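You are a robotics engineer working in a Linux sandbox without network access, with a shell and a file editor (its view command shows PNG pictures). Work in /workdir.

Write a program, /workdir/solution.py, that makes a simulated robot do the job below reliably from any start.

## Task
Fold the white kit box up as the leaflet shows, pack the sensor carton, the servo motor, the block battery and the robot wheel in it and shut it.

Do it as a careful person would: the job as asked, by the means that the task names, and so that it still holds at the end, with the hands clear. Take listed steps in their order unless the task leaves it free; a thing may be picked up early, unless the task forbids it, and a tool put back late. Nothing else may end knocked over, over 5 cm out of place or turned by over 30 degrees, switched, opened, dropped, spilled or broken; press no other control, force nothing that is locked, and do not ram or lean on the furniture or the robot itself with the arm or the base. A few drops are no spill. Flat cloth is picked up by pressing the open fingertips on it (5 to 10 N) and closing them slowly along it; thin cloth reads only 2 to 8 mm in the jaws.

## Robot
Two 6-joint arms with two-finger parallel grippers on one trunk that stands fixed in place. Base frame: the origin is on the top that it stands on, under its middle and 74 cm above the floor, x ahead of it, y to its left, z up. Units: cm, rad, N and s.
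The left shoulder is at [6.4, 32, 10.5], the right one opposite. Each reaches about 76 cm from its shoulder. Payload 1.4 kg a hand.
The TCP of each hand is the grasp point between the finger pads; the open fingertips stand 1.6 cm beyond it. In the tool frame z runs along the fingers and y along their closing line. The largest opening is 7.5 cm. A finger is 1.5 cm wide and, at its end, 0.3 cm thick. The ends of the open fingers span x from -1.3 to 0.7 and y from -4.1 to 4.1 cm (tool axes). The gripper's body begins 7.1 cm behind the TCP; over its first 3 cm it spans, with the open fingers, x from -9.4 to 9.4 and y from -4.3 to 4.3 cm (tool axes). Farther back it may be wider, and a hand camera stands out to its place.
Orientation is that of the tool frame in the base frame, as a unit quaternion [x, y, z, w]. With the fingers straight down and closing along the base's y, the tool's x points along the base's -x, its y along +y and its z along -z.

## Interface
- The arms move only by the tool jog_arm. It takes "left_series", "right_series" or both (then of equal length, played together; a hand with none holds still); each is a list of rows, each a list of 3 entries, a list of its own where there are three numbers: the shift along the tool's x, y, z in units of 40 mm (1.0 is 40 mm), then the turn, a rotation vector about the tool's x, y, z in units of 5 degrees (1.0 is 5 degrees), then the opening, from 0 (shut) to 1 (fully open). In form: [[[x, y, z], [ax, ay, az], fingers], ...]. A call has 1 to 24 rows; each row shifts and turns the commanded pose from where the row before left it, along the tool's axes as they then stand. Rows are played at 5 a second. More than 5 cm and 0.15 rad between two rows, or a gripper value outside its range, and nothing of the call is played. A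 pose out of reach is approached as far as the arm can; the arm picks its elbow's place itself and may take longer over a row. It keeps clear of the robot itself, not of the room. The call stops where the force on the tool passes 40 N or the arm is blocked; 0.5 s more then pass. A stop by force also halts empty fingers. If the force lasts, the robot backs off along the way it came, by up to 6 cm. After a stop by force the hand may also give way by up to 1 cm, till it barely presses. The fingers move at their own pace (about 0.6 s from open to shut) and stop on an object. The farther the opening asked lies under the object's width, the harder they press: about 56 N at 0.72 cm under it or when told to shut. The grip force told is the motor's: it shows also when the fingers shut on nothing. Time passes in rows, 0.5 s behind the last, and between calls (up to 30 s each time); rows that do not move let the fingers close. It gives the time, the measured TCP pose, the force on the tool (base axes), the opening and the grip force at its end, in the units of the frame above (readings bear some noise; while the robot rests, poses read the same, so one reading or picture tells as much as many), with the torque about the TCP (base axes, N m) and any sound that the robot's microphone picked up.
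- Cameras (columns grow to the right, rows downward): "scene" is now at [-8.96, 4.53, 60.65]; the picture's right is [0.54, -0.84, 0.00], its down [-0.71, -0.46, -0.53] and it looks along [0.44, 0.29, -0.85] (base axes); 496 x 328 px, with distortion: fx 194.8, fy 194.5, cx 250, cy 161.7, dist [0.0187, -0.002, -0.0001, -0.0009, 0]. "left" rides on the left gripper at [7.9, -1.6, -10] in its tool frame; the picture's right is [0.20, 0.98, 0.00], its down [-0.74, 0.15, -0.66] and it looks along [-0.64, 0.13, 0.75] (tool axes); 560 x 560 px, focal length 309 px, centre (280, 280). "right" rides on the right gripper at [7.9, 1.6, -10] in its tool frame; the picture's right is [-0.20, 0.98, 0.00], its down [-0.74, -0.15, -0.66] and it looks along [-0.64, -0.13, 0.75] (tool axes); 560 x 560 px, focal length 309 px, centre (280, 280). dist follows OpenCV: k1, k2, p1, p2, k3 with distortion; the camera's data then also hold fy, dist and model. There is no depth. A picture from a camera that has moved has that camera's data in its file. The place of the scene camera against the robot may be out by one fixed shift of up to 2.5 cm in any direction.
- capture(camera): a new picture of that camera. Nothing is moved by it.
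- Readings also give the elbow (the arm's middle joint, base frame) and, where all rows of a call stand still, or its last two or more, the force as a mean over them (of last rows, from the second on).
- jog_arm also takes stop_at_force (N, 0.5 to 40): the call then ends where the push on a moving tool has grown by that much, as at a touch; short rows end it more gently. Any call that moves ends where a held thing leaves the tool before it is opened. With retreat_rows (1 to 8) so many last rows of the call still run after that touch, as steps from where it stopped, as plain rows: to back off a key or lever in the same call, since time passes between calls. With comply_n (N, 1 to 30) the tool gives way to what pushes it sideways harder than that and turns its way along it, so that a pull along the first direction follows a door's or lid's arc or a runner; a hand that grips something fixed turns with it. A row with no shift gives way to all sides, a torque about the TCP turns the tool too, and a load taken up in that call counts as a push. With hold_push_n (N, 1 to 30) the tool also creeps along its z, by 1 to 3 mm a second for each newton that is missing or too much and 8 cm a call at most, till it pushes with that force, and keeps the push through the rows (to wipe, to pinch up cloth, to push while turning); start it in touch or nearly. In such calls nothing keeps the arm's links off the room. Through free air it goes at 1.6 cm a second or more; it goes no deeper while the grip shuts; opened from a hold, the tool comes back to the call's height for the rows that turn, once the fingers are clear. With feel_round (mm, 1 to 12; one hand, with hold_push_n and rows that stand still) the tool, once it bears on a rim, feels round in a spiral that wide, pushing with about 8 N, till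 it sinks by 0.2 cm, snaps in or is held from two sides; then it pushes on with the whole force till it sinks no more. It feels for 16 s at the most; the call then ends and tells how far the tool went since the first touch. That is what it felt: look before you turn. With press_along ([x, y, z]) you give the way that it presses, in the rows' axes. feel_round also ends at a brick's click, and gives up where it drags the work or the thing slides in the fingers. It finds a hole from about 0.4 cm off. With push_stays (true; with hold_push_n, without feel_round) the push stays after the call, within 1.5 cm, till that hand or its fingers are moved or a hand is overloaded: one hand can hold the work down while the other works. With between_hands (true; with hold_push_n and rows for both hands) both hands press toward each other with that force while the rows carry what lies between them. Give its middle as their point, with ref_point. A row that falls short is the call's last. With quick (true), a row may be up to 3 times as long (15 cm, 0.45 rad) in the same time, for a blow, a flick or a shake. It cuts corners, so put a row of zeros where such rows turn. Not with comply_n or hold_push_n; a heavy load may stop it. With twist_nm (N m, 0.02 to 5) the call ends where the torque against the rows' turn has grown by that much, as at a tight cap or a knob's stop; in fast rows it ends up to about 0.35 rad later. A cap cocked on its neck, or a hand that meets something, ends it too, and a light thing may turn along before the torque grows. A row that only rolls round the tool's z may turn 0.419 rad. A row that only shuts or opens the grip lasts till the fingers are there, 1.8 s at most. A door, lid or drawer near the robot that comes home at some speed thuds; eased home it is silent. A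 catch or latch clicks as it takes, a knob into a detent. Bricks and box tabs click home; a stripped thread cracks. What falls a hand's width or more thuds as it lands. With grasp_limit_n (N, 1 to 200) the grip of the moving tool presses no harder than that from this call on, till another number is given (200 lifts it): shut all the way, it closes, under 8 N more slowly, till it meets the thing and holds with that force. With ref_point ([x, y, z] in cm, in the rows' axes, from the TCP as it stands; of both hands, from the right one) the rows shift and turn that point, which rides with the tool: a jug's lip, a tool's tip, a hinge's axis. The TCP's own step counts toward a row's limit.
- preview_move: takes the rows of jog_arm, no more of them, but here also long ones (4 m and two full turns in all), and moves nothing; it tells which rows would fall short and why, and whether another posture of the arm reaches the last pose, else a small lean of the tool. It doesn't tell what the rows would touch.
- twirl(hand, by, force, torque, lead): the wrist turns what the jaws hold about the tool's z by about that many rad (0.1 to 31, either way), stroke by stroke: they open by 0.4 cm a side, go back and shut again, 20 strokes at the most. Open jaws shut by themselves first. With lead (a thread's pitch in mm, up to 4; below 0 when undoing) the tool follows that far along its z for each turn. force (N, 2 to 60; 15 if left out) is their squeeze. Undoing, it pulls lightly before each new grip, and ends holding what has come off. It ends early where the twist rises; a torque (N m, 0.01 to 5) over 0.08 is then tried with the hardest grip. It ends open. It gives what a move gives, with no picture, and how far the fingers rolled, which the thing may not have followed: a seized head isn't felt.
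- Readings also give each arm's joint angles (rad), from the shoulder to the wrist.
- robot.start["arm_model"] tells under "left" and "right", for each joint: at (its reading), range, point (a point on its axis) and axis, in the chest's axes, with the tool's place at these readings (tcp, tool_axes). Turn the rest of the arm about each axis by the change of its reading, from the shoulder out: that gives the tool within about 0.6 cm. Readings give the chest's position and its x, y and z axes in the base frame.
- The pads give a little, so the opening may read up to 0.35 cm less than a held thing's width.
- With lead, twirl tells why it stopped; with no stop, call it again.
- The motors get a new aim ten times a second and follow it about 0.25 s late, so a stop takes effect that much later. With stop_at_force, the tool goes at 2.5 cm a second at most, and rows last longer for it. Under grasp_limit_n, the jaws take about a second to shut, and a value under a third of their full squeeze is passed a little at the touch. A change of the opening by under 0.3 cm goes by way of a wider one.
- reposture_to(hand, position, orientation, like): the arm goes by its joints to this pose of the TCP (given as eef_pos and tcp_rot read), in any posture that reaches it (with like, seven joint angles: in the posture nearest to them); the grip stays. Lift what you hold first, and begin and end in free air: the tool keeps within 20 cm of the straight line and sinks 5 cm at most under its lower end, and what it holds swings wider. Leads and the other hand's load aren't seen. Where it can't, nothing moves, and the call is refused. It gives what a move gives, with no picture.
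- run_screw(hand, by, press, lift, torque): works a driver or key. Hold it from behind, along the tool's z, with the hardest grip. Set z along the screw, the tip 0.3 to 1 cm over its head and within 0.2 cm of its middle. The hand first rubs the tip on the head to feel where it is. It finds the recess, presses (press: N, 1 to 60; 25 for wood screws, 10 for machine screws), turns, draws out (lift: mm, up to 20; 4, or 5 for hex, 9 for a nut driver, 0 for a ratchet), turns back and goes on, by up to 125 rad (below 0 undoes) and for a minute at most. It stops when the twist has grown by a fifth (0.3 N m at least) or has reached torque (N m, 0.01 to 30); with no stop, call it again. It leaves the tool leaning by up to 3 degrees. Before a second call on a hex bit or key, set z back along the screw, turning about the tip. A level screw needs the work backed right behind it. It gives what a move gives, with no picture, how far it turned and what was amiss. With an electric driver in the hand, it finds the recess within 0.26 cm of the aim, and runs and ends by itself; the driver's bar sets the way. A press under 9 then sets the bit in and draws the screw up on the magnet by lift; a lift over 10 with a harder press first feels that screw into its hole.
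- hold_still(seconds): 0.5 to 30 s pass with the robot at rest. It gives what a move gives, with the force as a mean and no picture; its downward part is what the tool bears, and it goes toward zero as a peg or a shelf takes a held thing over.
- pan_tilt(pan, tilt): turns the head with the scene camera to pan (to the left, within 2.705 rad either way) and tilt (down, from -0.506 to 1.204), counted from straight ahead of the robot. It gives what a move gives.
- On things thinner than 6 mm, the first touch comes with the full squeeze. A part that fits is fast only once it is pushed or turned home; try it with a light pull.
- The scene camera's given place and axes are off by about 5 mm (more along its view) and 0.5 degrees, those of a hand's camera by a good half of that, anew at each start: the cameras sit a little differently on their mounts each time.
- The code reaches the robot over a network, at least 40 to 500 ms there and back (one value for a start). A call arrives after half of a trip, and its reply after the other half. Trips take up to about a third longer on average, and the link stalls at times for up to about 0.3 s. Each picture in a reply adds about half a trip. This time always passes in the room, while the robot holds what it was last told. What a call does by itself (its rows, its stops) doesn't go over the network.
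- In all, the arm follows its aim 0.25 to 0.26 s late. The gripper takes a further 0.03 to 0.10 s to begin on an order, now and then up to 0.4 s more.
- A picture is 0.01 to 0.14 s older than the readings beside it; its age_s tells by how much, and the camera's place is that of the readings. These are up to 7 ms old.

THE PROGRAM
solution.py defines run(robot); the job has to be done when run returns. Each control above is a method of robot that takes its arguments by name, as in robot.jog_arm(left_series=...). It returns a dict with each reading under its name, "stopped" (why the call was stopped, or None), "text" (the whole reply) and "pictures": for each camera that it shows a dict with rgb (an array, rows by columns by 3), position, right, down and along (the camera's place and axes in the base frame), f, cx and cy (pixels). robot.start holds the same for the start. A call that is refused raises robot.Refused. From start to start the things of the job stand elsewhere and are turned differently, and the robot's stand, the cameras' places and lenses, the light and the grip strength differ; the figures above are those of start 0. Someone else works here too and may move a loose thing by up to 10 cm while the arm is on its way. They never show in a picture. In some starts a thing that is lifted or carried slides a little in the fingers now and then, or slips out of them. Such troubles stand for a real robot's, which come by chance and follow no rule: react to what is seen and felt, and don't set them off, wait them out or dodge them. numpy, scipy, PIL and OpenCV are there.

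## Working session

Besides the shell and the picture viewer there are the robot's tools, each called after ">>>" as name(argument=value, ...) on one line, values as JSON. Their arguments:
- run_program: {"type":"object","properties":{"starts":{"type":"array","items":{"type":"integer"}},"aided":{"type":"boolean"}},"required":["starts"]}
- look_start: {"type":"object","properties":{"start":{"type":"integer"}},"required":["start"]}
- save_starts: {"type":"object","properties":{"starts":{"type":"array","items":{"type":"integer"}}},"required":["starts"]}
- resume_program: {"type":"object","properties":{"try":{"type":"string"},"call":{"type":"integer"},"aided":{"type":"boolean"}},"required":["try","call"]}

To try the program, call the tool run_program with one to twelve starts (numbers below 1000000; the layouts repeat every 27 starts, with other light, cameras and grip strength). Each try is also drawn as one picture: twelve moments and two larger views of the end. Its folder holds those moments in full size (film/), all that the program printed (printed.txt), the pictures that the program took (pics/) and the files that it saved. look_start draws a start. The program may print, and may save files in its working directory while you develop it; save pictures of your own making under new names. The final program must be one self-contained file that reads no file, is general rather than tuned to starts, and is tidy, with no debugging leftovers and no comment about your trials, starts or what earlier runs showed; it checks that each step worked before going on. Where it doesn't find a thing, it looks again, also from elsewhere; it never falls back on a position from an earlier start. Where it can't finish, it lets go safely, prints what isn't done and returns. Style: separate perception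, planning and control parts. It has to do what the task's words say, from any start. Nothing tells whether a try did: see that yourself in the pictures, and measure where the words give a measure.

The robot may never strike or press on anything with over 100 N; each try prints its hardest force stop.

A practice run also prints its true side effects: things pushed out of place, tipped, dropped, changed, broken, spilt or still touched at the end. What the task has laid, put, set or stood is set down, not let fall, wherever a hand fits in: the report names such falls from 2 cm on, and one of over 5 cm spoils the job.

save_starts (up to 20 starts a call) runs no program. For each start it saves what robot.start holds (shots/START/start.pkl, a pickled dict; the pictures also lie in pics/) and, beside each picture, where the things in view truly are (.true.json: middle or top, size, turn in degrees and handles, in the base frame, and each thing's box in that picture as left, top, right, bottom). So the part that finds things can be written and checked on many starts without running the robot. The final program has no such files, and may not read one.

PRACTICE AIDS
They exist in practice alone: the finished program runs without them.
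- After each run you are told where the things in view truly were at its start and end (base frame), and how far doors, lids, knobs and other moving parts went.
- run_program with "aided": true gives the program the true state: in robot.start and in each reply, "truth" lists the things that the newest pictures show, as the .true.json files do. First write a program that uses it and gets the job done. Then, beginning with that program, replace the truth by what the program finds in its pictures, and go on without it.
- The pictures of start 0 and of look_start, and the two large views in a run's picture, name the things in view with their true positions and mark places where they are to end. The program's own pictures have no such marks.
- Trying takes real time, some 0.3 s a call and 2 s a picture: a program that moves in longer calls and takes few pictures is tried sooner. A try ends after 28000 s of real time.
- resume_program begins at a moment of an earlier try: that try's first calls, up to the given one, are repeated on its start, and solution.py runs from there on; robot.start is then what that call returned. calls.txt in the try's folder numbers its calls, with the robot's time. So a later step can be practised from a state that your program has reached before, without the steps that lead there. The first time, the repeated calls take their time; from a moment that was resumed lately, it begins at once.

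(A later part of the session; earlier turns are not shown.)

>>> run_program(starts=[6,5,23,22,12,4,33], aided=true)

```text
start 6: the program ran to its end; ended at 528 s after 275 calls; force stops 0; side effects: none; picture: runs/039_start6/film.png
truly, at the start (base frame, cm): white kit box middle [25.6, -11.7, 0.2], turned 101.0 degrees; sensor carton middle [29.9, 18.9, 1.3], turned -109.0 degrees; white kit box inside top [25.5, -11.7, 0.3], turned 101.0 degrees; servo motor middle [21.8, 22.3, 1.4], turned -118.0 degrees; block battery middle [25.2, 30.4, 1.3], turned -107.0 degrees; robot wheel middle [33.1, 27.1, 1.3], turned -113.0 degrees; white kit box left front ear middle [36.8, -20.2, 0.2], turned to -0.0 degrees (shut 90.0, open 0.0); kit tray middle [27.5, 24.6, 0.6], turned -113.0 degrees; white kit box left side middle [27.7, -22.0, 0.2], turned to -0.0 degrees (shut 90.0, open 0.0); white kit box front wall middle [34.5, -9.9, 0.2], turned to -0.0 degrees (shut 90.0, open 0.0); white kit box wall top middle [37.1, -9.4, 0.2], turned to -0.0 degrees (shut 90.0, open 0.0); white kit box inner wall middle [39.7, -8.9, 0.2], turned to 0.0 degrees (shut 90.0, open 0.0); white kit box left back ear middle [18.9, -23.8, 0.2], turned to 0.0 degrees (shut 90.0, open 0.0); white kit box back wall middle [16.8, -13.5, 0.2], turned to -0.0 degrees (shut 90.0, open 0.0); white kit box right front ear middle [32.6, 0.4, 0.2], turned to -0.0 degrees (shut 90.0, open 0.0); white kit box left lid wing middle [10.1, -24.5, 0.2], turned to 0.0 degrees (shut 90.0, open 0.0)
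truly, at the end (base frame, cm): white kit box middle [24.4, 0.7, 0.2], turned -100.0 degrees; sensor carton middle [29.9, 18.9, 1.3], turned -109.0 degrees; white kit box inside top [24.6, 0.6, 0.3], turned -100.0 degrees; servo motor middle [21.8, 22.3, 1.4], turned -118.0 degrees; block battery middle [25.2, 30.4, 1.3], turned -107.0 degrees; robot wheel middle [33.1, 27.1, 1.3], turned -113.0 degrees; white kit box right front ear middle [17.1, -3.7, 2.9], turned to 88.9 degrees (shut 90.0, open 0.0); white kit box left front ear middle [19.2, 8.1, 3.5], turned to 88.0 degrees (shut 90.0, open 0.0); white kit box right side middle [22.9, -7.7, 2.5], turned to 81.6 degrees (shut 90.0, open 0.0); white kit box right back ear middle [29.6, -6.2, 2.9], turned to 89.1 degrees (shut 90.0, open 0.0); white kit box left back ear middle [31.9, 6.0, 3.3], turned to 88.5 degrees (shut 90.0, open 0.0); white kit box left side middle [26.0, 9.6, 2.3], turned to 67.3 degrees (shut 90.0, open 0.0); white kit box front wall middle [15.5, 2.3, 0.2], turned to -0.0 degrees (shut 90.0, open 0.0); white kit box back wall middle [33.3, -0.9, 0.2], turned to -0.0 degrees (shut 90.0, open 0.0); white kit box wall top middle [12.9, 2.8, 0.2], turned to 0.8 degrees (shut 90.0, open 0.0); white kit box inner wall middle [10.3, 3.2, 0.7], turned to 11.4 degrees (shut 90.0, open 0.0)
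truly, parts that move: white kit box left front ear turns from 90 (shut) to 0 (open) degrees: -0 at the start, -3.2 to 172 on the way, 88 at the end; white kit box left side turns from 90 (shut) to 0 (open) degrees: -0 at the start, -0 to 136 on the way, 67.3 at the end; white kit box front wall turns from 90 (shut) to 0 (open) degrees: -0 at the start, -0.2 to 0.2 on the way, -0 at the end; white kit box wall top turns from 90 (shut) to 0 (open) degrees: -0 at the start, -0 to 14.7 on the way, 0.8 at the end; white kit box inner wall turns from 90 (shut) to 0 (open) degrees: 0 at the start, 0 to 29.6 on the way, 11.4 at the end; white kit box left back ear turns from 90 (shut) to 0 (open) degrees: 0 at the start, -3.2 to 172 on the way, 88.5 at the end; white kit box back wall turns from 90 (shut) to 0 (open) degrees: -0 at the start, -0.4 to 0.4 on the way, -0 at the end; white kit box right front ear turns from 90 (shut) to 0 (open) degrees: -0 at the start, -4 to 172 on the way, 88.9 at the end

start 5: the program ran to its end; ended at 547 s after 259 calls; force stops 0; side effects: none; picture: runs/039_start5/film.png
truly, at the start (base frame, cm): white kit box middle [24.1, -11.9, 0.2], turned 81.0 degrees; sensor carton middle [30.7, 17.1, 1.3], turned -19.0 degrees; white kit box inside top [23.9, -11.8, 0.3], turned 81.0 degrees; servo motor middle [27.2, 9.1, 1.4], turned -28.0 degrees; block battery middle [19.1, 12.5, 1.3], turned -17.0 degrees; robot wheel middle [22.5, 20.4, 1.3], turned -23.0 degrees; white kit box left front ear middle [31.6, -23.7, 0.2], turned to -0.0 degrees (shut 90.0, open 0.0); white kit box inner wall middle [38.3, -14.1, 0.2], turned to -0.0 degrees (shut 90.0, open 0.0); white kit box wall top middle [35.6, -13.7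, 0.2], turned to -0.0 degrees (shut 90.0, open 0.0); white kit box front wall middle [33.0, -13.3, 0.2], turned to -0.0 degrees (shut 90.0, open 0.0); white kit box left side middle [22.4, -22.2, 0.2], turned to -0.0 degrees (shut 90.0, open 0.0); kit tray middle [24.9, 14.8, 0.6], turned -23.0 degrees; white kit box right front ear middle [34.8, -2.9, 0.2], turned to -0.0 degrees (shut 90.0, open 0.0); white kit box left back ear middle [13.6, -20.8, 0.2], turned to 0.0 degrees (shut 90.0, open 0.0); white kit box back wall middle [15.2, -10.5, 0.2], turned to -0.0 degrees (shut 90.0, open 0.0); white kit box right side middle [25.7, -1.5, 0.2], turned to -0.0 degrees (shut 90.0, open 0.0)
truly, at the end (base frame, cm): white kit box middle [23.9, -9.0, 0.2], turned -102.0 degrees; sensor carton middle [30.7, 17.1, 1.3], turned -19.0 degrees; white kit box inside top [24.0, -9.0, 0.3], turned -102.0 degrees; servo motor middle [27.2, 9.1, 1.4], turned -28.0 degrees; block battery middle [19.1, 12.5, 1.3], turned -17.0 degrees; robot wheel middle [22.5, 20.4, 1.3], turned -23.0 degrees; white kit box right side middle [22.1, -17.3, 2.5], turned to 81.5 degrees (shut 90.0, open 0.0); white kit box right back ear middle [28.9, -16.0, 2.9], turned to 89.3 degrees (shut 90.0, open 0.0); white kit box right front ear middle [16.5, -13.1, 2.9], turned to 88.7 degrees (shut 90.0, open 0.0); white kit box left back ear middle [31.4, -4.1, 3.2], turned to 89.4 degrees (shut 90.0, open 0.0); white kit box back wall middle [32.7, -10.8, 0.2], turned to -0.1 degrees (shut 90.0, open 0.0); white kit box left front ear middle [18.8, -1.7, 3.3], turned to 88.5 degrees (shut 90.0, open 0.0); white kit box front wall middle [15.0, -7.1, 0.2], turned to 0.1 degrees (shut 90.0, open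 0.0); white kit box left side middle [25.7, -0.3, 2.4], turned to 72.5 degrees (shut 90.0, open 0.0); white kit box wall top middle [12.4, -6.6, 0.2], turned to 0.8 degrees (shut 90.0, open 0.0); white kit box inner wall middle [9.9, -6.0, 0.7], turned to 12.3 degrees (shut 90.0, open 0.0)
truly, parts that move: white kit box left front ear turns from 90 (shut) to 0 (open) degrees: -0 at the start, -4.7 to 172 on the way, 88.5 at the end; white kit box inner wall turns from 90 (shut) to 0 (open) degrees: -0 at the start, -0 to 36 on the way, 12.3 at the end; white kit box wall top turns from 90 (shut) to 0 (open) degrees: -0 at the start, -0 to 11.9 on the way, 0.8 at the end; white kit box front wall turns from 90 (shut) to 0 (open) degrees: -0 at the start, -0.2 to 0.6 on the way, 0.1 at the end; white kit box left side turns from 90 (shut) to 0 (open) degrees: -0 at the start, -0 to 136.8 on the way, 72.5 at the end; white kit box right front ear turns from 90 (shut) to 0 (open) degrees: -0 at the start, -3.7 to 172 on the way, 88.7 at the end; white kit box left back ear turns from 90 (shut) to 0 (open) degrees: 0 at the start, -4.7 to 172 on the way, 89.4 at the end; white kit box back wall turns from 90 (shut) to 0 (open) degrees: -0 at the start, -0.5 to 1.1 on the way, -0.1 at the end

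start 23: the program ran to its end; ended at 432 s after 211 calls; force stops 1, the hardest at 40 N; side effects: none; picture: runs/039_start23/film.png
truly, at the start (base frame, cm): white kit box middle [23.5, -15.9, 0.2], turned 100.0 degrees; sensor carton middle [23.0, 11.5, 1.3], turned -153.0 degrees; white kit box inside top [23.3, -15.9, 0.3], turned 100.0 degrees; servo motor middle [19.6, 19.5, 1.4], turned -162.0 degrees; block battery middle [27.7, 23.0, 1.3], turned -151.0 degrees; robot wheel middle [31.0, 15.1, 1.3], turned -157.0 degrees; white kit box left front ear middle [34.3, -24.7, 0.2], turned to -0.0 degrees (shut 90.0, open 0.0); white kit box left side middle [25.2, -26.3, 0.2], turned to -0.0 degrees (shut 90.0, open 0.0); white kit box inner wall middle [37.6, -13.5, 0.2], turned to 0.0 degrees (shut 90.0, open 0.0); white kit box wall top middle [35.0, -14.0, 0.2], turned to -0.0 degrees (shut 90.0, open 0.0); white kit box front wall middle [32.4, -14.4, 0.2], turned to -0.0 degrees (shut 90.0, open 0.0); kit tray middle [25.3, 17.2, 0.6], turned -157.0 degrees; white kit box left back ear middle [16.4, -27.8, 0.2], turned to 0.0 degrees (shut 90.0, open 0.0); white kit box right front ear middle [30.8, -4.0, 0.2], turned to -0.0 degrees (shut 90.0, open 0.0); white kit box back wall middle [14.6, -17.4, 0.2], turned to -0.0 degrees (shut 90.0, open 0.0); white kit box right side middle [21.7, -5.5, 0.2], turned to -0.0 degrees (shut 90.0, open 0.0)
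truly, at the end (base frame, cm): white kit box middle [21.9, -16.3, 0.2], turned 105.0 degrees; sensor carton middle [23.0, 11.5, 1.3], turned -153.0 degrees; white kit box inside top [21.8, -16.4, 0.3], turned 105.0 degrees; servo motor middle [19.6, 19.5, 1.4], turned -162.0 degrees; block battery middle [27.7, 23.0, 1.3], turned -151.0 degrees; robot wheel middle [31.0, 15.1, 1.3], turned -157.0 degrees; white kit box left side middle [24.6, -26.5, 0.4], turned to 5.6 degrees (shut 90.0, open 0.0); white kit box left front ear middle [33.6, -24.1, 0.4], turned to 0.2 degrees (shut 90.0, open 0.0); white kit box left back ear middle [16.0, -28.8, 0.4], turned to 0.2 degrees (shut 90.0, open 0.0); white kit box front wall middle [30.6, -14.0, 0.2], turned to 0.3 degrees (shut 90.0, open 0.0); white kit box back wall middle [13.2, -18.7, 0.2], turned to 0.0 degrees (shut 90.0, open 0.0); white kit box right side middle [19.7, -8.0, 2.5], turned to 79.4 degrees (shut 90.0, open 0.0); white kit box wall top middle [33.2, -13.3, 0.2], turned to -0.0 degrees (shut 90.0, open 0.0); white kit box inner wall middle [35.8, -12.6, 0.2], turned to -0.0 degrees (shut 90.0, open 0.0); white kit box right front ear middle [28.6, -5.6, 2.5], turned to -1.0 degrees (shut 90.0, open 0.0); white kit box right back ear middle [11.0, -10.3, 2.4], turned to -1.2 degrees (shut 90.0, open 0.0)
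truly, parts that move: white kit box left front ear turns from 90 (shut) to 0 (open) degrees: -0 at the start, -0 to 0.3 on the way, 0.2 at the end; white kit box left side turns from 90 (shut) to 0 (open) degrees: -0 at the start, -0 to 5.6 on the way, 5.6 at the end; white kit box inner wall turns from 90 (shut) to 0 (open) degrees: 0 at the start, 0 to 0 on the way, -0 at the end; white kit box wall top turns from 90 (shut) to 0 (open) degrees: -0 at the start, -0 to -0 on the way, -0 at the end; white kit box front wall turns from 90 (shut) to 0 (open) degrees: -0 at the start, -0 to 0.4 on the way, 0.3 at the end; white kit box left back ear turns from 90 (shut) to 0 (open) degrees: 0 at the start, 0 to 0.2 on the way, 0.2 at the end; white kit box right front ear turns from 90 (shut) to 0 (open) degrees: -0 at the start, -2.4 to -0 on the way, -1 at the end; white kit box back wall turns from 90 (shut) to 0 (open) degrees: -0 at the start, -0.1 to 0.2 on the way, 0 at the end

start 22: the program ran to its end; ended at 325 s after 170 calls; force stops 0; side effects: none; picture: runs/039_start22/film.png
truly, at the start (base frame, cm): white kit box middle [23.5, -18.4, 0.2], turned 90.0 degrees; sensor carton middle [18.6, 12.7, 1.3], turned 94.0 degrees; white kit box inside top [23.3, -18.4, 0.3], turned 90.0 degrees; servo motor middle [27.4, 12.8, 1.4], turned 85.0 degrees; block battery middle [27.4, 4.0, 1.3], turned 96.0 degrees; robot wheel middle [18.8, 3.9, 1.3], turned 90.0 degrees; white kit box left front ear middle [32.7, -28.9, 0.2], turned to -0.0 degrees (shut 90.0, open 0.0); white kit box inner wall middle [37.8, -18.4, 0.2], turned to 0.0 degrees (shut 90.0, open 0.0); white kit box wall top middle [35.2, -18.4, 0.2], turned to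 -0.0 degrees (shut 90.0, open 0.0); white kit box front wall middle [32.5, -18.4, 0.2], turned to -0.0 degrees (shut 90.0, open 0.0); white kit box left side middle [23.5, -28.9, 0.2], turned to -0.0 degrees (shut 90.0, open 0.0); white kit box right front ear middle [32.7, -7.9, 0.2], turned to -0.0 degrees (shut 90.0, open 0.0); white kit box left back ear middle [14.5, -28.9, 0.2], turned to 0.0 degrees (shut 90.0, open 0.0); kit tray middle [23.0, 8.4, 0.6], turned 90.0 degrees; white kit box right side middle [23.5, -7.9, 0.2], turned to -0.0 degrees (shut 90.0, open 0.0); white kit box back wall middle [14.4, -18.4, 0.2], turned to -0.0 degrees (shut 90.0, open 0.0)
truly, at the end (base frame, cm): white kit box middle [23.9, -21.9, 0.2], turned 86.0 degrees; sensor carton middle [18.6, 12.7, 1.3], turned 94.0 degrees; white kit box inside top [23.8, -21.9, 0.3], turned 86.0 degrees; servo motor middle [27.4, 12.8, 1.4], turned 85.0 degrees; block battery middle [27.4, 4.0, 1.3], turned 96.0 degrees; robot wheel middle [18.8, 3.9, 1.3], turned 90.0 degrees; white kit box left side middle [23.3, -32.4, 0.2], turned to 0.1 degrees (shut 90.0, open 0.0); white kit box left front ear middle [32.5, -33.0, 0.2], turned to 0.5 degrees (shut 90.0, open 0.0); white kit box left back ear middle [14.3, -31.8, 0.2], turned to 0.2 degrees (shut 90.0, open 0.0); white kit box front wall middle [33.0, -22.5, 0.2], turned to 0.1 degrees (shut 90.0, open 0.0); white kit box wall top middle [35.6, -22.7, 0.2], turned to -0.0 degrees (shut 90.0, open 0.0); white kit box back wall middle [14.9, -21.3, 0.2], turned to -0.0 degrees (shut 90.0, open 0.0); white kit box inner wall middle [38.3, -22.9, 0.2], turned to -0.0 degrees (shut 90.0, open 0.0); white kit box right side middle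 [24.5, -13.4, 2.5], turned to 79.8 degrees (shut 90.0, open 0.0); white kit box left lid wing middle [5.6, -30.2, 0.2], turned to 0.0 degrees (shut 90.0, open 0.0); white kit box right front ear middle [33.7, -13.9, 2.5], turned to -1.3 degrees (shut 90.0, open 0.0)
truly, parts that move: white kit box left front ear turns from 90 (shut) to 0 (open) degrees: -0 at the start, -0 to 0.6 on the way, 0.5 at the end; white kit box inner wall turns from 90 (shut) to 0 (open) degrees: 0 at the start, 0 to 0 on the way, -0 at the end; white kit box wall top turns from 90 (shut) to 0 (open) degrees: -0 at the start, -0 to -0 on the way, -0 at the end; white kit box front wall turns from 90 (shut) to 0 (open) degrees: -0 at the start, -0 to 0.4 on the way, 0.1 at the end; white kit box left side turns from 90 (shut) to 0 (open) degrees: -0 at the start, -0 to 0.2 on the way, 0.1 at the end; white kit box right front ear turns from 90 (shut) to 0 (open) degrees: -0 at the start, -1.5 to -0 on the way, -1.3 at the end; white kit box left back ear turns from 90 (shut) to 0 (open) degrees: 0 at the start, 0 to 0.2 on the way, 0.2 at the end; white kit box right side turns from 90 (shut) to 0 (open) degrees: -0 at the start, -0 to 135.1 on the way, 79.8 at the end

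start 12: the program ran to its end; ended at 594 s after 294 calls; force stops 0; side effects: none; picture: runs/039_start12/film.png
truly, at the start (base frame, cm): white kit box middle [25.2, -14.5, 0.2], turned 77.0 degrees; sensor carton middle [27.2, 21.4, 1.3], turned 3.0 degrees; white kit box inside top [25.0, -14.5, 0.3], turned 77.0 degrees; servo motor middle [27.0, 12.6, 1.4], turned -6.0 degrees; block battery middle [18.2, 12.7, 1.3], turned 5.0 degrees; robot wheel middle [18.4, 21.3, 1.3], turned -1.0 degrees; white kit box left front ear middle [31.8, -26.8, 0.2], turned to -0.0 degrees (shut 90.0, open 0.0); white kit box inner wall middle [39.2, -17.7, 0.2], turned to -0.0 degrees (shut 90.0, open 0.0); white kit box wall top middle [36.6, -17.1, 0.2], turned to -0.0 degrees (shut 90.0, open 0.0); white kit box front wall middle [34.0, -16.5, 0.2], turned to -0.0 degrees (shut 90.0, open 0.0); white kit box left side middle [22.8, -24.7, 0.2], turned to -0.0 degrees (shut 90.0, open 0.0); kit tray middle [22.7, 17.0, 0.6], turned -1.0 degrees; white kit box right front ear middle [36.5, -6.3, 0.2], turned to -0.0 degrees (shut 90.0, open 0.0); white kit box left back ear middle [14.1, -22.7, 0.2], turned to 0.0 degrees (shut 90.0, open 0.0); white kit box right side middle [27.5, -4.3, 0.2], turned to -0.0 degrees (shut 90.0, open 0.0); white kit box back wall middle [16.4, -12.5, 0.2], turned to -0.0 degrees (shut 90.0, open 0.0)
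truly, at the end (base frame, cm): white kit box middle [29.6, -4.6, 0.2], turned -91.0 degrees; sensor carton middle [27.2, 21.4, 1.3], turned 3.0 degrees; white kit box inside top [29.8, -4.6, 0.3], turned -91.0 degrees; servo motor middle [27.0, 12.6, 1.4], turned -6.0 degrees; block battery middle [18.2, 12.7, 1.3], turned 5.0 degrees; robot wheel middle [18.4, 21.3, 1.3], turned -1.0 degrees; white kit box right side middle [29.5, -13.1, 2.5], turned to 80.9 degrees (shut 90.0, open 0.0); white kit box right front ear middle [23.1, -10.2, 2.9], turned to 88.3 degrees (shut 90.0, open 0.0); white kit box right back ear middle [35.9, -10.6, 2.9], turned to 89.4 degrees (shut 90.0, open 0.0); white kit box front wall middle [20.6, -4.5, 0.2], turned to 0.0 degrees (shut 90.0, open 0.0); white kit box left front ear middle [23.2, 1.7, 3.4], turned to 87.1 degrees (shut 90.0, open 0.0); white kit box wall top middle [17.9, -4.5, 0.2], turned to 0.9 degrees (shut 90.0, open 0.0); white kit box left back ear middle [36.1, 1.8, 3.3], turned to 88.5 degrees (shut 90.0, open 0.0); white kit box back wall middle [38.6, -4.7, 0.2], turned to -0.2 degrees (shut 90.0, open 0.0); white kit box left side middle [29.7, 4.4, 2.4], turned to 69.8 degrees (shut 90.0, open 0.0); white kit box inner wall middle [15.3, -4.4, 0.9], turned to 16.4 degrees (shut 90.0, open 0.0)
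truly, parts that move: white kit box left front ear turns from 90 (shut) to 0 (open) degrees: -0 at the start, -9.3 to 171.1 on the way, 87.1 at the end; white kit box inner wall turns from 90 (shut) to 0 (open) degrees: -0 at the start, -0.7 to 40.7 on the way, 16.4 at the end; white kit box wall top turns from 90 (shut) to 0 (open) degrees: -0 at the start, -0 to 14.2 on the way, 0.9 at the end; white kit box front wall turns from 90 (shut) to 0 (open) degrees: -0 at the start, -0.1 to 0.4 on the way, 0 at the end; white kit box left side turns from 90 (shut) to 0 (open) degrees: -0 at the start, -0 to 139 on the way, 69.8 at the end; white kit box right front ear turns from 90 (shut) to 0 (open) degrees: -0 at the start, -2.1 to 172 on the way, 88.3 at the end; white kit box left back ear turns from 90 (shut) to 0 (open) degrees: 0 at the start, -9.2 to 172 on the way, 88.5 at the end; white kit box right side turns from 90 (shut) to 0 (open) degrees: -0 at the start, -0 to 135.4 on the way, 80.9 at the end

start 4: the program ran to its end; ended at 488 s after 247 calls; force stops 0; side effects: none; picture: runs/039_start4/film.png
truly, at the start (base frame, cm): white kit box middle [23.3, -20.7, 0.2], turned 105.0 degrees; sensor carton middle [29.5, 16.2, 1.3], turned 95.0 degrees; white kit box inside top [23.2, -20.8, 0.3], turned 105.0 degrees; servo motor middle [38.2, 16.4, 1.4], turned 86.0 degrees; block battery middle [38.4, 7.6, 1.3], turned 97.0 degrees; robot wheel middle [29.8, 7.5, 1.3], turned 91.0 degrees; white kit box left front ear middle [35.0, -28.4, 0.2], turned to -0.0 degrees (shut 90.0, open 0.0); white kit box inner wall middle [37.2, -16.9, 0.2], turned to 0.0 degrees (shut 90.0, open 0.0); white kit box wall top middle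 [34.6, -17.6, 0.2], turned to -0.0 degrees (shut 90.0, open 0.0); white kit box front wall middle [32.0, -18.3, 0.2], turned to -0.0 degrees (shut 90.0, open 0.0); white kit box left side middle [26.1, -30.9, 0.2], turned to -0.0 degrees (shut 90.0, open 0.0); kit tray middle [34.0, 11.9, 0.6], turned 91.0 degrees; white kit box left back ear middle [17.5, -33.2, 0.2], turned to 0.0 degrees (shut 90.0, open 0.0); white kit box right front ear middle [29.4, -8.2, 0.2], turned to -0.0 degrees (shut 90.0, open 0.0); white kit box back wall middle [14.6, -23.1, 0.2], turned to -0.0 degrees (shut 90.0, open 0.0); white kit box right side middle [20.5, -10.6, 0.2], turned to -0.0 degrees (shut 90.0, open 0.0)
truly, at the end (base frame, cm): white kit box middle [17.1, -8.0, 0.2], turned 72.0 degrees; sensor carton middle [29.5, 16.2, 1.3], turned 95.0 degrees; white kit box inside top [16.9, -7.9, 0.3], turned 72.0 degrees; servo motor middle [38.2, 16.4, 1.4], turned 86.0 degrees; block battery middle [38.4, 7.6, 1.3], turned 97.0 degrees; robot wheel middle [29.8, 7.5, 1.3], turned 91.0 degrees; white kit box left side middle [14.4, -16.1, 2.5], turned to 81.0 degrees (shut 90.0, open 0.0); white kit box left back ear middle [5.9, -13.3, 2.5], turned to 1.3 degrees (shut 90.0, open 0.0); white kit box left front ear middle [23.2, -19.0, 2.5], turned to -0.5 degrees (shut 90.0, open 0.0); white kit box back wall middle [8.5, -5.2, 0.2], turned to 0.0 degrees (shut 90.0, open 0.0); white kit box front wall middle [25.7, -10.8, 0.2], turned to -0.0 degrees (shut 90.0, open 0.0); white kit box right side middle [19.7, 0.1, 2.5], turned to 80.2 degrees (shut 90.0, open 0.0); white kit box wall top middle [28.2, -11.6, 0.2], turned to 1.1 degrees (shut 90.0, open 0.0); white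 kit box right back ear middle [11.2, 3.0, 2.5], turned to -1.2 degrees (shut 90.0, open 0.0); white kit box inner wall middle [30.7, -12.4, 0.5], turned to 7.6 degrees (shut 90.0, open 0.0); white kit box right front ear middle [28.5, -2.7, 2.5], turned to -1.0 degrees (shut 90.0, open 0.0)
truly, parts that move: white kit box left front ear turns from 90 (shut) to 0 (open) degrees: -0 at the start, -7.7 to 0.1 on the way, -0.5 at the end; white kit box inner wall turns from 90 (shut) to 0 (open) degrees: 0 at the start, -0.6 to 7.6 on the way, 7.6 at the end; white kit box wall top turns from 90 (shut) to 0 (open) degrees: -0 at the start, -0 to 1.1 on the way, 1.1 at the end; white kit box front wall turns from 90 (shut) to 0 (open) degrees: -0 at the start, -0.1 to 0.3 on the way, -0 at the end; white kit box left side turns from 90 (shut) to 0 (open) degrees: -0 at the start, -0 to 138.2 on the way, 81 at the end; white kit box left back ear turns from 90 (shut) to 0 (open) degrees: 0 at the start, -7.6 to 1.4 on the way, 1.3 at the end; white kit box right front ear turns from 90 (shut) to 0 (open) degrees: -0 at the start, -1.5 to 0.1 on the way, -1 at the end; white kit box back wall turns from 90 (shut) to 0 (open) degrees: -0 at the start, -0.3 to 2.2 on the way, 0 at the end

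start 33: the program ran to its end; ended at 308 s after 138 calls; force stops 7, the hardest at 40 N; side effects: none; picture: runs/039_start33/film.png
truly, at the start (base frame, cm): white kit box middle [25.6, -11.7, 0.2], turned 101.0 degrees; sensor carton middle [29.9, 18.9, 1.3], turned -109.0 degrees; white kit box inside top [25.5, -11.7, 0.3], turned 101.0 degrees; servo motor middle [21.8, 22.3, 1.4], turned -118.0 degrees; block battery middle [25.2, 30.4, 1.3], turned -107.0 degrees; robot wheel middle [33.1, 27.1, 1.3], turned -113.0 degrees; white kit box left front ear middle [36.8, -20.2, 0.2], turned to -0.0 degrees (shut 90.0, open 0.0); kit tray middle [27.5, 24.6, 0.6], turned -113.0 degrees; white kit box left side middle [27.7, -22.0, 0.2], turned to -0.0 degrees (shut 90.0, open 0.0); white kit box front wall middle [34.5, -9.9, 0.2], turned to -0.0 degrees (shut 90.0, open 0.0); white kit box wall top middle [37.1, -9.4, 0.2], turned to -0.0 degrees (shut 90.0, open 0.0); white kit box inner wall middle [39.7, -8.9, 0.2], turned to 0.0 degrees (shut 90.0, open 0.0); white kit box left back ear middle [18.9, -23.8, 0.2], turned to 0.0 degrees (shut 90.0, open 0.0); white kit box back wall middle [16.8, -13.5, 0.2], turned to -0.0 degrees (shut 90.0, open 0.0); white kit box right front ear middle [32.6, 0.4, 0.2], turned to -0.0 degrees (shut 90.0, open 0.0); white kit box left lid wing middle [10.1, -24.5, 0.2], turned to 0.0 degrees (shut 90.0, open 0.0)
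truly, at the end (base frame, cm): white kit box middle [25.5, -12.0, 0.2], turned 101.0 degrees; sensor carton middle [29.9, 18.9, 1.3], turned -109.0 degrees; white kit box inside top [25.3, -12.0, 0.3], turned 101.0 degrees; servo motor middle [21.8, 22.3, 1.4], turned -118.0 degrees; block battery middle [25.2, 30.4, 1.3], turned -107.0 degrees; robot wheel middle [33.1, 27.1, 1.3], turned -113.0 degrees; white kit box right side middle [23.4, -1.7, 0.7], turned to 12.3 degrees (shut 90.0, open 0.0); white kit box right back ear middle [14.6, -3.6, 0.7], turned to 0.1 degrees (shut 90.0, open 0.0); white kit box front wall middle [34.3, -10.2, 0.2], turned to 0.1 degrees (shut 90.0, open 0.0); white kit box back wall middle [16.6, -13.8, 0.2], turned to 0.0 degrees (shut 90.0, open 0.0); white kit box left side middle [27.6, -22.3, 0.2], turned to 0.2 degrees (shut 90.0, open 0.0); white kit box right front ear middle [32.5, 0.1, 0.7], turned to -0.0 degrees (shut 90.0, open 0.0); white kit box wall top middle [37.0, -9.7, 0.2], turned to 0.0 degrees (shut 90.0, open 0.0); white kit box left front ear middle [36.6, -20.5, 0.2], turned to -0.0 degrees (shut 90.0, open 0.0); white kit box left back ear middle [18.8, -24.1, 0.2], turned to 0.1 degrees (shut 90.0, open 0.0); white kit box inner wall middle [39.6, -9.2, 0.2], turned to -0.0 degrees (shut 90.0, open 0.0)
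truly, parts that move: white kit box left front ear turns from 90 (shut) to 0 (open) degrees: -0 at the start, -0 to -0 on the way, -0 at the end; white kit box left side turns from 90 (shut) to 0 (open) degrees: -0 at the start, -0 to 0.2 on the way, 0.2 at the end; white kit box front wall turns from 90 (shut) to 0 (open) degrees: -0 at the start, -0 to 0.1 on the way, 0.1 at the end; white kit box wall top turns from 90 (shut) to 0 (open) degrees: -0 at the start, -0 to -0 on the way, 0 at the end; white kit box inner wall turns from 90 (shut) to 0 (open) degrees: 0 at the start, 0 to 0 on the way, -0 at the end; white kit box left back ear turns from 90 (shut) to 0 (open) degrees: 0 at the start, 0 to 0.1 on the way, 0.1 at the end; white kit box back wall turns from 90 (shut) to 0 (open) degrees: -0 at the start, -0 to 0.2 on the way, 0 at the end; white kit box right front ear turns from 90 (shut) to 0 (open) degrees: -0 at the start, -0 to -0 on the way, -0 at the end
```

```bash
cd /workdir; for d in runs/039*; do echo $d $(grep STOP $d/out.txt | cut -c1-200); done; f(){ grep -v '^  look\|^steer\|^seat' runs/039_start$1/out.txt | sed 's/ box \[.*//' | cut -c1-125; }; echo; f 33 | head -24; echo; f 22 | tail -n +9| head -24 | grep -v '^left'
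```

```text
runs/039_start12 STOP Failed("the ('side', 1) does not stay folded") [('main', 2098), ('fold_stage', 1901)]
runs/039_start22 STOP Failed("the ('side', -1) does not stay folded") [('main', 2098), ('fold_stage', 1901)]
runs/039_start23 STOP Failed("the ('side', -1) does not stay folded") [('main', 2098), ('fold_stage', 1901)]
runs/039_start33 STOP Failed("the ('side', 1) does not stay folded") [('main', 2098), ('fold_stage', 1901)]
runs/039_start4 STOP Failed('the inner wall does not stay folded') [('main', 2098), ('fold_stage', 1901)]
runs/039_start5 STOP Failed("the ('side', 1) does not stay folded") [('main', 2098), ('fold_stage', 1901)]
runs/039_start6 STOP Failed("the ('side', 1) does not stay folded") [('main', 2098), ('fold_stage', 1901)]

== EdgeLift ('side', 1) t74 
ready   t82 [1.5 r 1 0 0] 
touch   t87 [0.4 9.6 0.1] F[  0.  -4. -16.] w6.45 [ 0.4 12.8 -0.1] [0.4 6.4 0.2] g8 
lifted  t92 [0.1 9.  1.3] F[  0.  -6. -16.] w5.45 [ 0.1 11.3  2.7] [0.2 6.6 0. ] g0 S+=12
left    t96 [-2.1  7.  13.9] F[ 0. -1.  1.] w0.00 
== Overbend ('side', 1) t96 
ready   t116 [2.6 l 180 36 0] hold [0. 0.] lean 30 
BLOCKED stopped in row 3 (left hand): the force on the tool passed its limit at 40 N (th t117 
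== Overbend ('side', 1) t126 
ready   t148 [2.6 l 180 36 0] hold [0. 0.] lean 30 
BLOCKED stopped in row 3 (left hand): the force on the tool passed its limit at 40 N (th t149 
  ! right hand out of reach, approached as far as the arm can row 12 (row 12: joint 4 at its end (1 is at the shoulder); shor
== Overbend ('side', 1) t157 
ready   t178 [2.6 l 180 36 0] hold [0. 0.] lean 30 
BLOCKED stopped in row 2 (left hand): the force on the tool passed its limit at 40 N (th t180 
== Overbend ('side', 1) t188 
ready   t207 [2.6 l 180 36 0] hold [0. 0.] lean 30 
BLOCKED stopped in row 2 (left hand): the force on the tool passed its limit at 40 N (th t208 
== Overbend ('side', 1) t216 
ready   t236 [2.6 l 180 36 0] hold [0. 0.] lean 30 
BLOCKED stopped in row 3 (left hand): the force on the tool passed its limit at 40 N (th t238 
== Overbend ('side', 1) t247 
ready   t268 [2.6 l 180 36 0] hold [0. 0.] lean 30 
BLOCKED stopped in row 3 (left hand): the force on the tool passed its limit at 40 N (th t270 

lifted  t105 [-0.3  8.9  1. ] F[  0.  -5. -17.] w5.18 [-0.3 11.3  1.9] [-0.3  6.4  0.1] g4 S+=40
== Overbend ('side', 1) t110 
ready   t124 [2.4 l 0 36 0] hold [ 2. -5.] lean 15 
bent    t134 [-0.8  6.4  2. ] F[-0. -4. -4.] w0.00 
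held    t149 [-0.8  6.3  2. ] F[-0. -4. -4.] w0.00 fe+=-2 be+=-2
== EdgeLift ('side', -1) t155 
ready   t167 [1.0 r -1 -5 3.5] 
touch   t171 [ 3.7 -9.6  0.1] F[ -1.   4. -20.] w6.79 [ 3.7 -6.2  0.2] [  3.7 -13.   -0. ] g5 
lifted  t175 [ 3.8 -8.5  1.3] F[  1.   4. -17.] w5.03 [ 3.8 -6.3  0.2] [  3.9 -10.7   2.5] g0 
== EdgeLift ('side', -1) t180 
ready   t186 [0.9 r -1 -5 3.5] 
touch   t190 [ 3.4 -9.6  0. ] F[ -0.   4. -20.] w6.69 [ 3.5 -6.3  0.2] [  3.4 -13.   -0.1] g7 
lifted  t194 [ 3.6 -8.5  1.3] F[  1.   4. -17.] w5.02 [ 3.6 -6.2  0.2] [  3.6 -10.7   2.5] g0 
== EdgeLift ('side', -1) t199 
ready   t207 [0.9 r -1 -5 3.5] 
touch   t212 [ 3.7 -9.5  0.1] F[ -1.   4. -20.] w6.50 [ 3.7 -6.3  0.2] [  3.6 -12.8  -0.1] g11 
lifted  t216 [ 3.8 -8.4  1.3] F[  1.   4. -17.] w5.07 [ 3.8 -6.2  0.1] [  3.8 -10.7   2.5] g0 
== EdgeLift ('side', -1) t220 
ready   t229 [0.9 r -1 -5 3.5] 
```

```bash
cd /workdir; for s in 6 5 23 22 12 4 33; do echo "-- $s"; grep  '^touch\|^lifted\|^ready' runs/039_start$s/out.txt | sed 's/ box \[.*//' | awk '/^ready/{r=$3" "$4" "$5" "$6" "$7} /^touch/{t=$0} /^lifted/{sub(/.*F\[/,"F[",t); l=$0; sub(/.*F\[/,"F[",l); gsub(/\] \[/,"|",t); gsub(/ +/," ",t); gsub(/ +/," ",l); sub(/ \[.*\] g/," g",l); print r, t, "=>", l}' | head -7; done; echo; grep -v '^  look' runs/039_start6/out.txt | tail -9 | cut -c1-150; grep -h '^touch\|^lifted' runs/038_start6/printed.txt | head -4 | cut -c1-110
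```

```text
-- 6
[1.5 r 1 0 0] F[ 1. -4. -16.] w6.87 [ 0. 12.9 -0. |0. 6.1 0.3] g7  => F[ 1. -5. -17.] w5.33 g0 S+=18
[1.5 r -1 0 0] F[ -0. 5. -20.] w6.86 [ 0.1 -6.2 0.2| 0.1 -13.1 0. ] g7  => F[ 0. 4. -18.] w5.07 g0 S-=14
[1.0 l 1 -5 1.6] F[ -4. -0. -16.] w6.68 [16.3 1.4 -0.2|9.6 1.5 0.1] g5  => F[ -6. 1. -17.] w5.05 g5 WT=15 IW=30
[1.0 l 1 -5 1.6] F[ -4. 0. -15.] w6.51 [16.1 1.1 -0.2|9.6 1.1 0.1] g10  => F[ -5. 1. -16.] w4.79 g0 IW=11
-- 5
[1.1 r 1 5 0] F[ 0. -4. -15.] w6.46 [ 0.4 12.8 -0.1|0.5 6.3 0.2] g11  => F[ 0. -5. -16.] w5.05 g0 S+=7
[1.4 r 1 0 -3.5] F[ 0. -4. -15.] w6.45 [ 3.8 12.6 -0.1|3.8 6.2 0.2] g7  => F[ 0. -6. -15.] w5.22 g4 S+=40
[0.9 r -1 0 0] F[ 0. 4. -18.] w6.60 [-0.1 -6.2 0.2| -0.1 -12.8 -0.1] g10  => F[ 1. 3. -19.] w5.06 g0 S-=16
[1.0 r -1 5 -1.6] F[ -4. 0. -16.] w6.79 [ 9.6 -1.7 0.2|16.4 -1.6 -0.1] g5  => F[ -6. -0. -18.] w5.11 g7 WT=12 IW=36
-- 23
[1.5 r 1 0 0] F[ 0. -4. -15.] w6.59 [ 0.1 12.7 -0.2|0.1 6.2 0.1] g13  => F[ 0. -6. -15.] w5.10 g0 S+=4
[1.5 r 1 0 0] F[ 0. -4. -15.] w6.64 [-0.1 12.8 -0.2|-0. 6.2 0.1] g2  => F[ 0. -6. -15.] w5.23 g2 S+=39
[1.4 r -1 0 3.5] F[ -1. 0. -28.] w5.56 [ 0.7 -3.3 1.8| 0.2 -8.7 0.5] g0  => F[ 2. -9. -30.] w5.26 g0 
[1.4 r -1 0 3.5] F[ -0. 4. -18.] w6.63 [ 3.6 -6.1 0.2| 3.7 -12.7 -0.1] g8  => F[ 0. 4. -17.] w5.09 g0 
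[1.4 r -1 0 3.5] F[ -0. 4. -18.] w6.63 [ 3.5 -6.1 0.2| 3.6 -12.7 -0.1] g3  => F[ 0. 4. -17.] w5.07 g0 
[1.4 r -1 0 3.5] F[ -0. 4. -19.] w6.74 [ 3.4 -6. 0.2| 3.5 -12.8 -0.1] g2  => F[ 0. 4. -18.] w5.04 g0 S-=4
[1.4 r -1 0 3.5] F[ -0. 4. -19.] w6.71 [ 3.5 -6. 0.2| 3.5 -12.7 -0.1] g10  => F[ 0. 4. -17.] w5.05 g0 S-=6
-- 22
[1.5 r 1 0 0] F[ 0. -4. -15.] w6.58 [-0. 12.8 -0.1|-0. 6.2 0.2] g0  => F[ 1. -6. -16.] w5.13 g0 S+=12
[1.5 r 1 0 0] F[ 0. -4. -15.] w6.41 [-0.1 12.5 -0.1|-0.1 6.1 0.2] g6  => F[ 0. -5. -17.] w5.18 g4 S+=40
[1.0 r -1 -5 3.5] F[ -1. 4. -20.] w6.79 [ 3.7 -6.2 0.2| 3.7 -13. -0. ] g5  => F[ 1. 4. -17.] w5.03 g0 
[0.9 r -1 -5 3.5] F[ -0. 4. -20.] w6.69 [ 3.5 -6.3 0.2| 3.4 -13. -0.1] g7  => F[ 1. 4. -17.] w5.02 g0 
[0.9 r -1 -5 3.5] F[ -1. 4. -20.] w6.50 [ 3.7 -6.3 0.2| 3.6 -12.8 -0.1] g11  => F[ 1. 4. -17.] w5.07 g0 
[0.9 r -1 -5 3.5] F[ -1. 4. -19.] w6.60 [ 3.7 -6.2 0.2| 3.6 -12.8 -0.1] g12  => F[ 1. 4. -17.] w5.09 g0 
[0.9 r -1 -5 3.5] F[ -1. 4. -20.] w6.63 [ 3.7 -6.3 0.2| 3.6 -12.9 -0.1] g12  => F[ 1. 4. -16.] w5.08 g0 
-- 12
[1.4 r 1 0 -3.5] F[ 0. -4. -16.] w6.22 [ 3.7 12.6 -0. |3.7 6.4 0.3] g6  => F[ 0. -6. -16.] w5.12 g0 S+=9
[1.5 r 1 0 0] F[ 1. -4. -15.] w6.26 [ 0. 12.5 -0.1|0.1 6.3 0.2] g12  => F[ 1. -6. -15.] w5.16 g1 S+=38
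[1.4 r -1 0 3.5] F[ 0. 4. -18.] w6.83 [ 3.3 -6.2 0.1| 3.3 -13. -0.1] g4  => F[ 1. 4. -18.] w5.08 g0 S-=13
[0.5 r 1 -10 1.6] F[ -4. -0. -19.] w6.45 [16.5 1.7 0. |10. 1.8 0.2] g7  => F[ -6. 1. -17.] w4.86 g0 
[0.5 r 1 -10 1.6] F[ -4. -0. -19.] w6.35 [16.4 1.8 -0. |10.1 1.8 0.2] g8  => F[ -6. 0. -17.] w4.88 g0 
[0.6 r 1 -10 1.6] F[ -4. -0. -19.] w6.33 [16.4 1.7 -0. |10.1 1.8 0.2] g7  => F[ -7. 1. -16.] w4.84 g0 IW=2
[0.8 r 1 -5 1.6] F[ -4. 0. -18.] w6.43 [16.5 1.7 -0.1|10.1 1.8 0.2] g8  => F[ -6. 1. -17.] w5.08 g3 WT=14 IW=34
-- 4
[1.4 r 1 0 -3.5] F[ -0. -4. -16.] w6.65 [ 3.7 12.9 -0.1|3.7 6.2 0.2] g11  => F[ -0. -4. -19.] w5.07 g0 S+=7
[1.5 r 1 0 0] F[ 0. -4. -15.] w6.49 [-0. 12.7 -0.1|-0. 6.2 0.2] g9  => F[ 1. -6. -16.] w5.21 g2 S+=41
[1.4 r -1 0 3.5] F[ -0. 4. -19.] w6.43 [ 3.5 -6.4 0.2| 3.5 -12.8 -0.1] g10  => F[ 0. 6. -16.] w5.02 g0 S-=12
[1.4 r -1 0 3.5] F[ 0. 4. -19.] w6.34 [ 3.4 -6.4 0.2| 3.4 -12.7 -0. ] g13  => F[ 0. 4. -18.] w5.33 g8 S-=42
[0.8 r -1 0 -1.6] F[ -4. 0. -16.] w6.39 [10. -1.3 0.2|16.4 -1.4 -0.1] g12  => F[ -7. 0. -15.] w4.90 g0 
[0.8 r -1 0 -1.6] F[ -4. 0. -15.] w6.26 [10. -1.4 0.2|16.2 -1.4 -0.1] g9  => F[ -9. 0. -13.] w4.86 g0 
[0.4 r -1 0 -1.6] F[ -4. 0. -16.] w6.56 [10. -1.3 0.2|16.5 -1.3 -0.1] g0  => F[ -9. 0. -12.] w4.89 g0 
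-- 33
[1.5 r 1 0 0] F[ 0. -4. -16.] w6.45 [ 0.4 12.8 -0.1|0.4 6.4 0.2] g8  => F[ 0. -6. -16.] w5.45 g0 S+=12

== Square ('side', 1) t502 
ready   t509 [1.3 l S+ -1 0] 
gripped t511 [1.2 8.2 2.1] F[ 0.  0. -1.] w0.25 S+=90 box [24.4, 0.5, 0.2] -100.0 t0
left    t515 [-2.5  5.5 14.8] F[ 0. -1.  2.] w0.02 S+=82
== Square ('side', 1) t515 
ready   t522 [1.3 l S+ -1 0] 
gripped t524 [1.1 8.  2.5] F[ 0.  0. -0.] w0.20 S+=90 box [24.4, 0.7, 0.2] -100.0 t0
left    t528 [ 1.4  0.6 12.6] F[0. 0. 1.] w0.02 S+=82
STOP Failed("the ('side', 1) does not stay folded") [('main', 2098), ('fold_stage', 1901)]
touch   t63 [-0.1  9.3 -0. ] F[  1.  -5. -23.] w7.05 [-0.1 12.9 -0.2] [-0.1  5.8  0.1] g18  box [25.6, -11.5, 
touch   t151 [ 0.7 -9.4 -0.1] F[ -0.   5. -24.] w6.70 [ 0.8 -6.1  0.1] [  0.7 -12.8  -0.2] g13  box [25.8, -12
lifted  t155 [ 0.8 -8.8  1.5] F[ -0.   6. -19.] w5.89 [ 0.8 -6.2  0.2] [  0.8 -11.5   2.9] g10 S-=41
touch   t248 [13.1  1.2  0.2] F[ -4.  -0. -25.] w6.34 [16.3  1.1  0.2] [9.9 1.3 0.3] g16 
```

```bash
cd /workdir; cat > tools/lib.py <<'EOF'
import os; os.environ["OMP_NUM_THREADS"]=os.environ["OPENBLAS_NUM_THREADS"]="1"
import glob,pickle
_src=''.join(open(f).read() for f in sorted(glob.glob('/workdir/src/[a-e]_*.py'))+['/workdir/dev/harness.py']); open('/tmp/libsrc.py','w').write(_src)
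exec(compile(_src,'/tmp/libsrc.py','exec'))
def load(run):
    d=glob.glob('/workdir/runs/%s'%run)[0]; return pickle.load(open(d+'/log.pkl','rb')),pickle.load(open(d+'/states.pkl','rb'))
def estimate_at(states,call):
    E=Estimate(); c=[l for l in states['looks'] if l[0]>=call] or states['looks'][-1:]; vars(E).update(pickle.loads(c[0][2])); return E
def show(log,states,calls):
    for i in calls:
        n,k,r=log[i]
        if 'time' not in r: print(i,n,k); continue
        E=estimate_at(states,i); o=''
        for h in HANDS:
            if h+'_series' not in k and n=='jog_arm' and not r['stopped']: continue
            q=inverse(h,np.array(r[h+'_eef_pos']),Rotation.from_quat(r[h+'_tcp_rot']).as_matrix())[0]; p,R=E.true_pose(h,q)
            o+=' %s n%d tip%s F%s w%.2f g%.0f'%(h[0],len(k.get(h+'_series',[])),((p+R@fingertip(0,0)-E.origin)@E.heading).round(2),(np.array(r[h+'_ft_force'])@E.heading).round(0),r[h+'_gripper_width'],r[h+'_gripper_force'])
        print(i,n[:3],'t%.1f'%r['time'],o,r.get('heard') or '',(r['stopped'] or '')[:200])
EOF
python3 - <<'EOF'
import sys; sys.path.insert(0,'/workdir/tools')
from lib import *
log,st=load('039_start33'); i=[i for i,l in enumerate(log) if l[2].get('stopped')][0]; show(log,st,range(i-4,i+2))
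log,st=load('039_start23'); i=[i for i,l in enumerate(log) if l[2].get('stopped')][0]; show(log,st,range(i-2,i+2))
EOF
grep -v '^  look' runs/039_start23/out.txt | grep -A8 -m1 "EdgeLift ('side', -1" | cut -c1-170;  grep '^  look' runs/039_start23/out.txt | head -8
```

```text
57 jog t112.8  l n6 tip[ 0.46 14.73 -0.06] F[ 1. -1.  1.] w0.00 g46  
58 jog t113.7  l n1 tip[ 0.5  14.77 -0.09] F[-1.  3.  3.] w0.00 g45  
59 jog t114.9  l n1 tip[ 0.95 14.32  0.15] F[-2.  2.  1.] w0.00 g46  
60 jog t115.8  l n1 tip[ 0.38 14.72  0.05] F[ 2. -2. -1.] w0.00 g46  
61 jog t117.0  l n3 tip[ 0.5  14.08  0.31] F[-1.  2. -0.] w0.00 g0 r n0 tip[-0.61  0.15  0.96] F[-1. -0. -0.] w0.00 g44  stopped in row 3 (left hand): the force on the tool passed its limit at 40 N (the readings are from after the stop); the commanded pose is now the measured one
62 jog t119.9  l n11 tip[ 0.51 14.51  7.36] F[ 0.  0. -2.] w0.00 g0  
64 capture {'camera': 'left'}
65 jog t132.4  l n6 tip[ 0.69 14.52  0.02] F[2. 0. 2.] w0.02 g36  
66 jog t134.0  l n3 tip[ 0.68 12.07  0.51] F[-0. -1. -0.] w0.02 g0 r n0 tip[-0.65  0.49  1.11] F[1. 0. 1.] w0.00 g38  stopped in row 3 (left hand): the force on the tool passed its limit at 40 N (the readings are from after the stop); the commanded pose is now the measured one
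67 jog t137.0  l n11 tip[ 0.74 12.47  7.11] F[ 0. -0. -1.] w0.02 g0  
== EdgeLift ('side', -1) t244 
ready   t259 [1.4 r -1 0 3.5] 
touch   t263 [ 0.5 -6.   1.2] F[ -1.   0. -28.] w5.56 [ 0.7 -3.3  1.8] [ 0.2 -8.7  0.5] g0  box [23.1, -19.7, 0.2] 100.0 t0
lifted  t268 [ 2.  -2.6  1.2] F[  2.  -9. -30.] w5.26 [ 2.3 -0.   0.7] [ 1.7 -5.2  1.7] g0  box [23.1, -19.8, 0.2] 100.0 t0
  ! right hand out of reach, approached as far as the arm can row 9 (row 9: joint 4 at its end (1 is at the shoulder); short by 0.9 cm and 0.122 rad)
BLOCKED right hand out of reach, approached as far as the arm can t273 
== EdgeLift ('side', -1) t275 
ready   t284 [1.4 r -1 0 3.5] 
touch   t288 [ 3.6 -9.4  0. ] F[ -0.   4. -18.] w6.63 [ 3.6 -6.1  0.2] [  3.7 -12.7  -0.1] g8  box [23.2, -20.0, 0.2] 100.0 t0
  look l True (254, 311) S+48~1(80)
  look r True (283, 288) S-3~2(0)
  look r True (273, 285) S-4~1(1)
```

```bash
cd /workdir; for s in 22 6; do grep -v '^  look' runs/039_start$s/out.txt | grep -A7 -m2 "== Overbend" | cut -c1-135 | grep -v '^--'; done; grep '^left\|^==' runs/039_start6/out.txt | sed 's/\[.*w0.[0-9]*//' | cut -c1-100 | sed -n '17,40p' | paste - - 
```

```text
== Overbend ('side', 1) t110 
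ready   t124 [2.4 l 0 36 0] hold [ 2. -5.] lean 15 
steer 4/17 1.0 [0. 0. 0.] t127 [-0.6 11.2  2.1] F[-1. -4.  1.] w0.00 S+=39
steer 12/17 0.7 [-0.1 -0.  -0.2] t130 [-0.7  7.3  3.6] F[-0. -3. -2.] w0.00 S+=105
steer 16/17 0.9 [ 0.1 -0.5  0.6] t133 [-0.8  6.4  2. ] F[-0. -4. -4.] w0.00 S+=134
bent    t134 [-0.8  6.4  2. ] F[-0. -4. -4.] w0.00 
held    t149 [-0.8  6.3  2. ] F[-0. -4. -4.] w0.00 fe+=-2 be+=-2 box [23.5, -19.6, 0.2] 90.0 t0
left    t155 [-5.7 12.  11.9] F[-1.  1.  4.] w0.00 S+=80
== Overbend ('side', 1) t85 
ready   t102 [2.6 l 180 36 0] hold [0. 0.] lean 30 
steer 12/17 0.7 [-0.2 -0.1 -0.2] t107 [0.6 7.4 3.5] F[-1. -2. -0.] w0.00 S+=105
bent    t109 [0.5 5.9 2.5] F[ 0. -3. -4.] w0.00 S+=136 fe+=-2 be+=-2
held    t124 [0.5 5.8 2.5] F[ 0. -3. -4.] w0.00 fe+=-4 be+=-4
left    t128 [ 0.7  9.9 11.8] F[-0.  0.  0.] w0.00 S+=81 fe+=-1 be+=-1
== EdgeLift ('side', -1) t128 
ready   t141 [1.5 r -1 0 0]  box [25.7, -12.0, 0.2] 101.0 t0
== Overbend ('side', -1) t154 
ready   t172 [2.2 r 135 36 30] hold [2. 0.] lean 15 
bent    t182 [ 0.9 -6.1  2.5] F[  4.   6. -10.] w0.00 S-=135 fe-=-2 be-=-2
held    t197 [ 0.9 -6.   2.4] F[ 3.  6. -9.] w0.00 fe-=-3 be-=-3 box [25.6, -11.8, 0.2] 102.0 t0
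left    t205 [ -5.9 -10.   10. ] F[-1. -0.  3.] w0.00 S-=81 fe-=-1 be-=-1
== move inner wall t205 
goal [30. -4. 30.] 3.8 7 t205 
ready   t227 [1.3 l S+ 1 0] 
left    t335  fe-=89 box [30.1, -4.8, 0.2] 121.0 t0	== move ('back ear', 1) t335 
== EarFold ('back ear', 1) t367 	left    t391  be+=89
== EarFold ('back ear', -1) t391 	== EarFold ('back ear', -1) t414 
left    t441  S-=67 be-=89	== Square ('side', 1) t441 
left    t461  S+=82	== Square ('side', 1) t461 
left    t475  S+=82	== Square ('side', 1) t475 
left    t488  S+=82	== Square ('side', 1) t488 
left    t502  S+=82	== Square ('side', 1) t502 
left    t515  S+=82	== Square ('side', 1) t515 
left    t528  S+=82	
```

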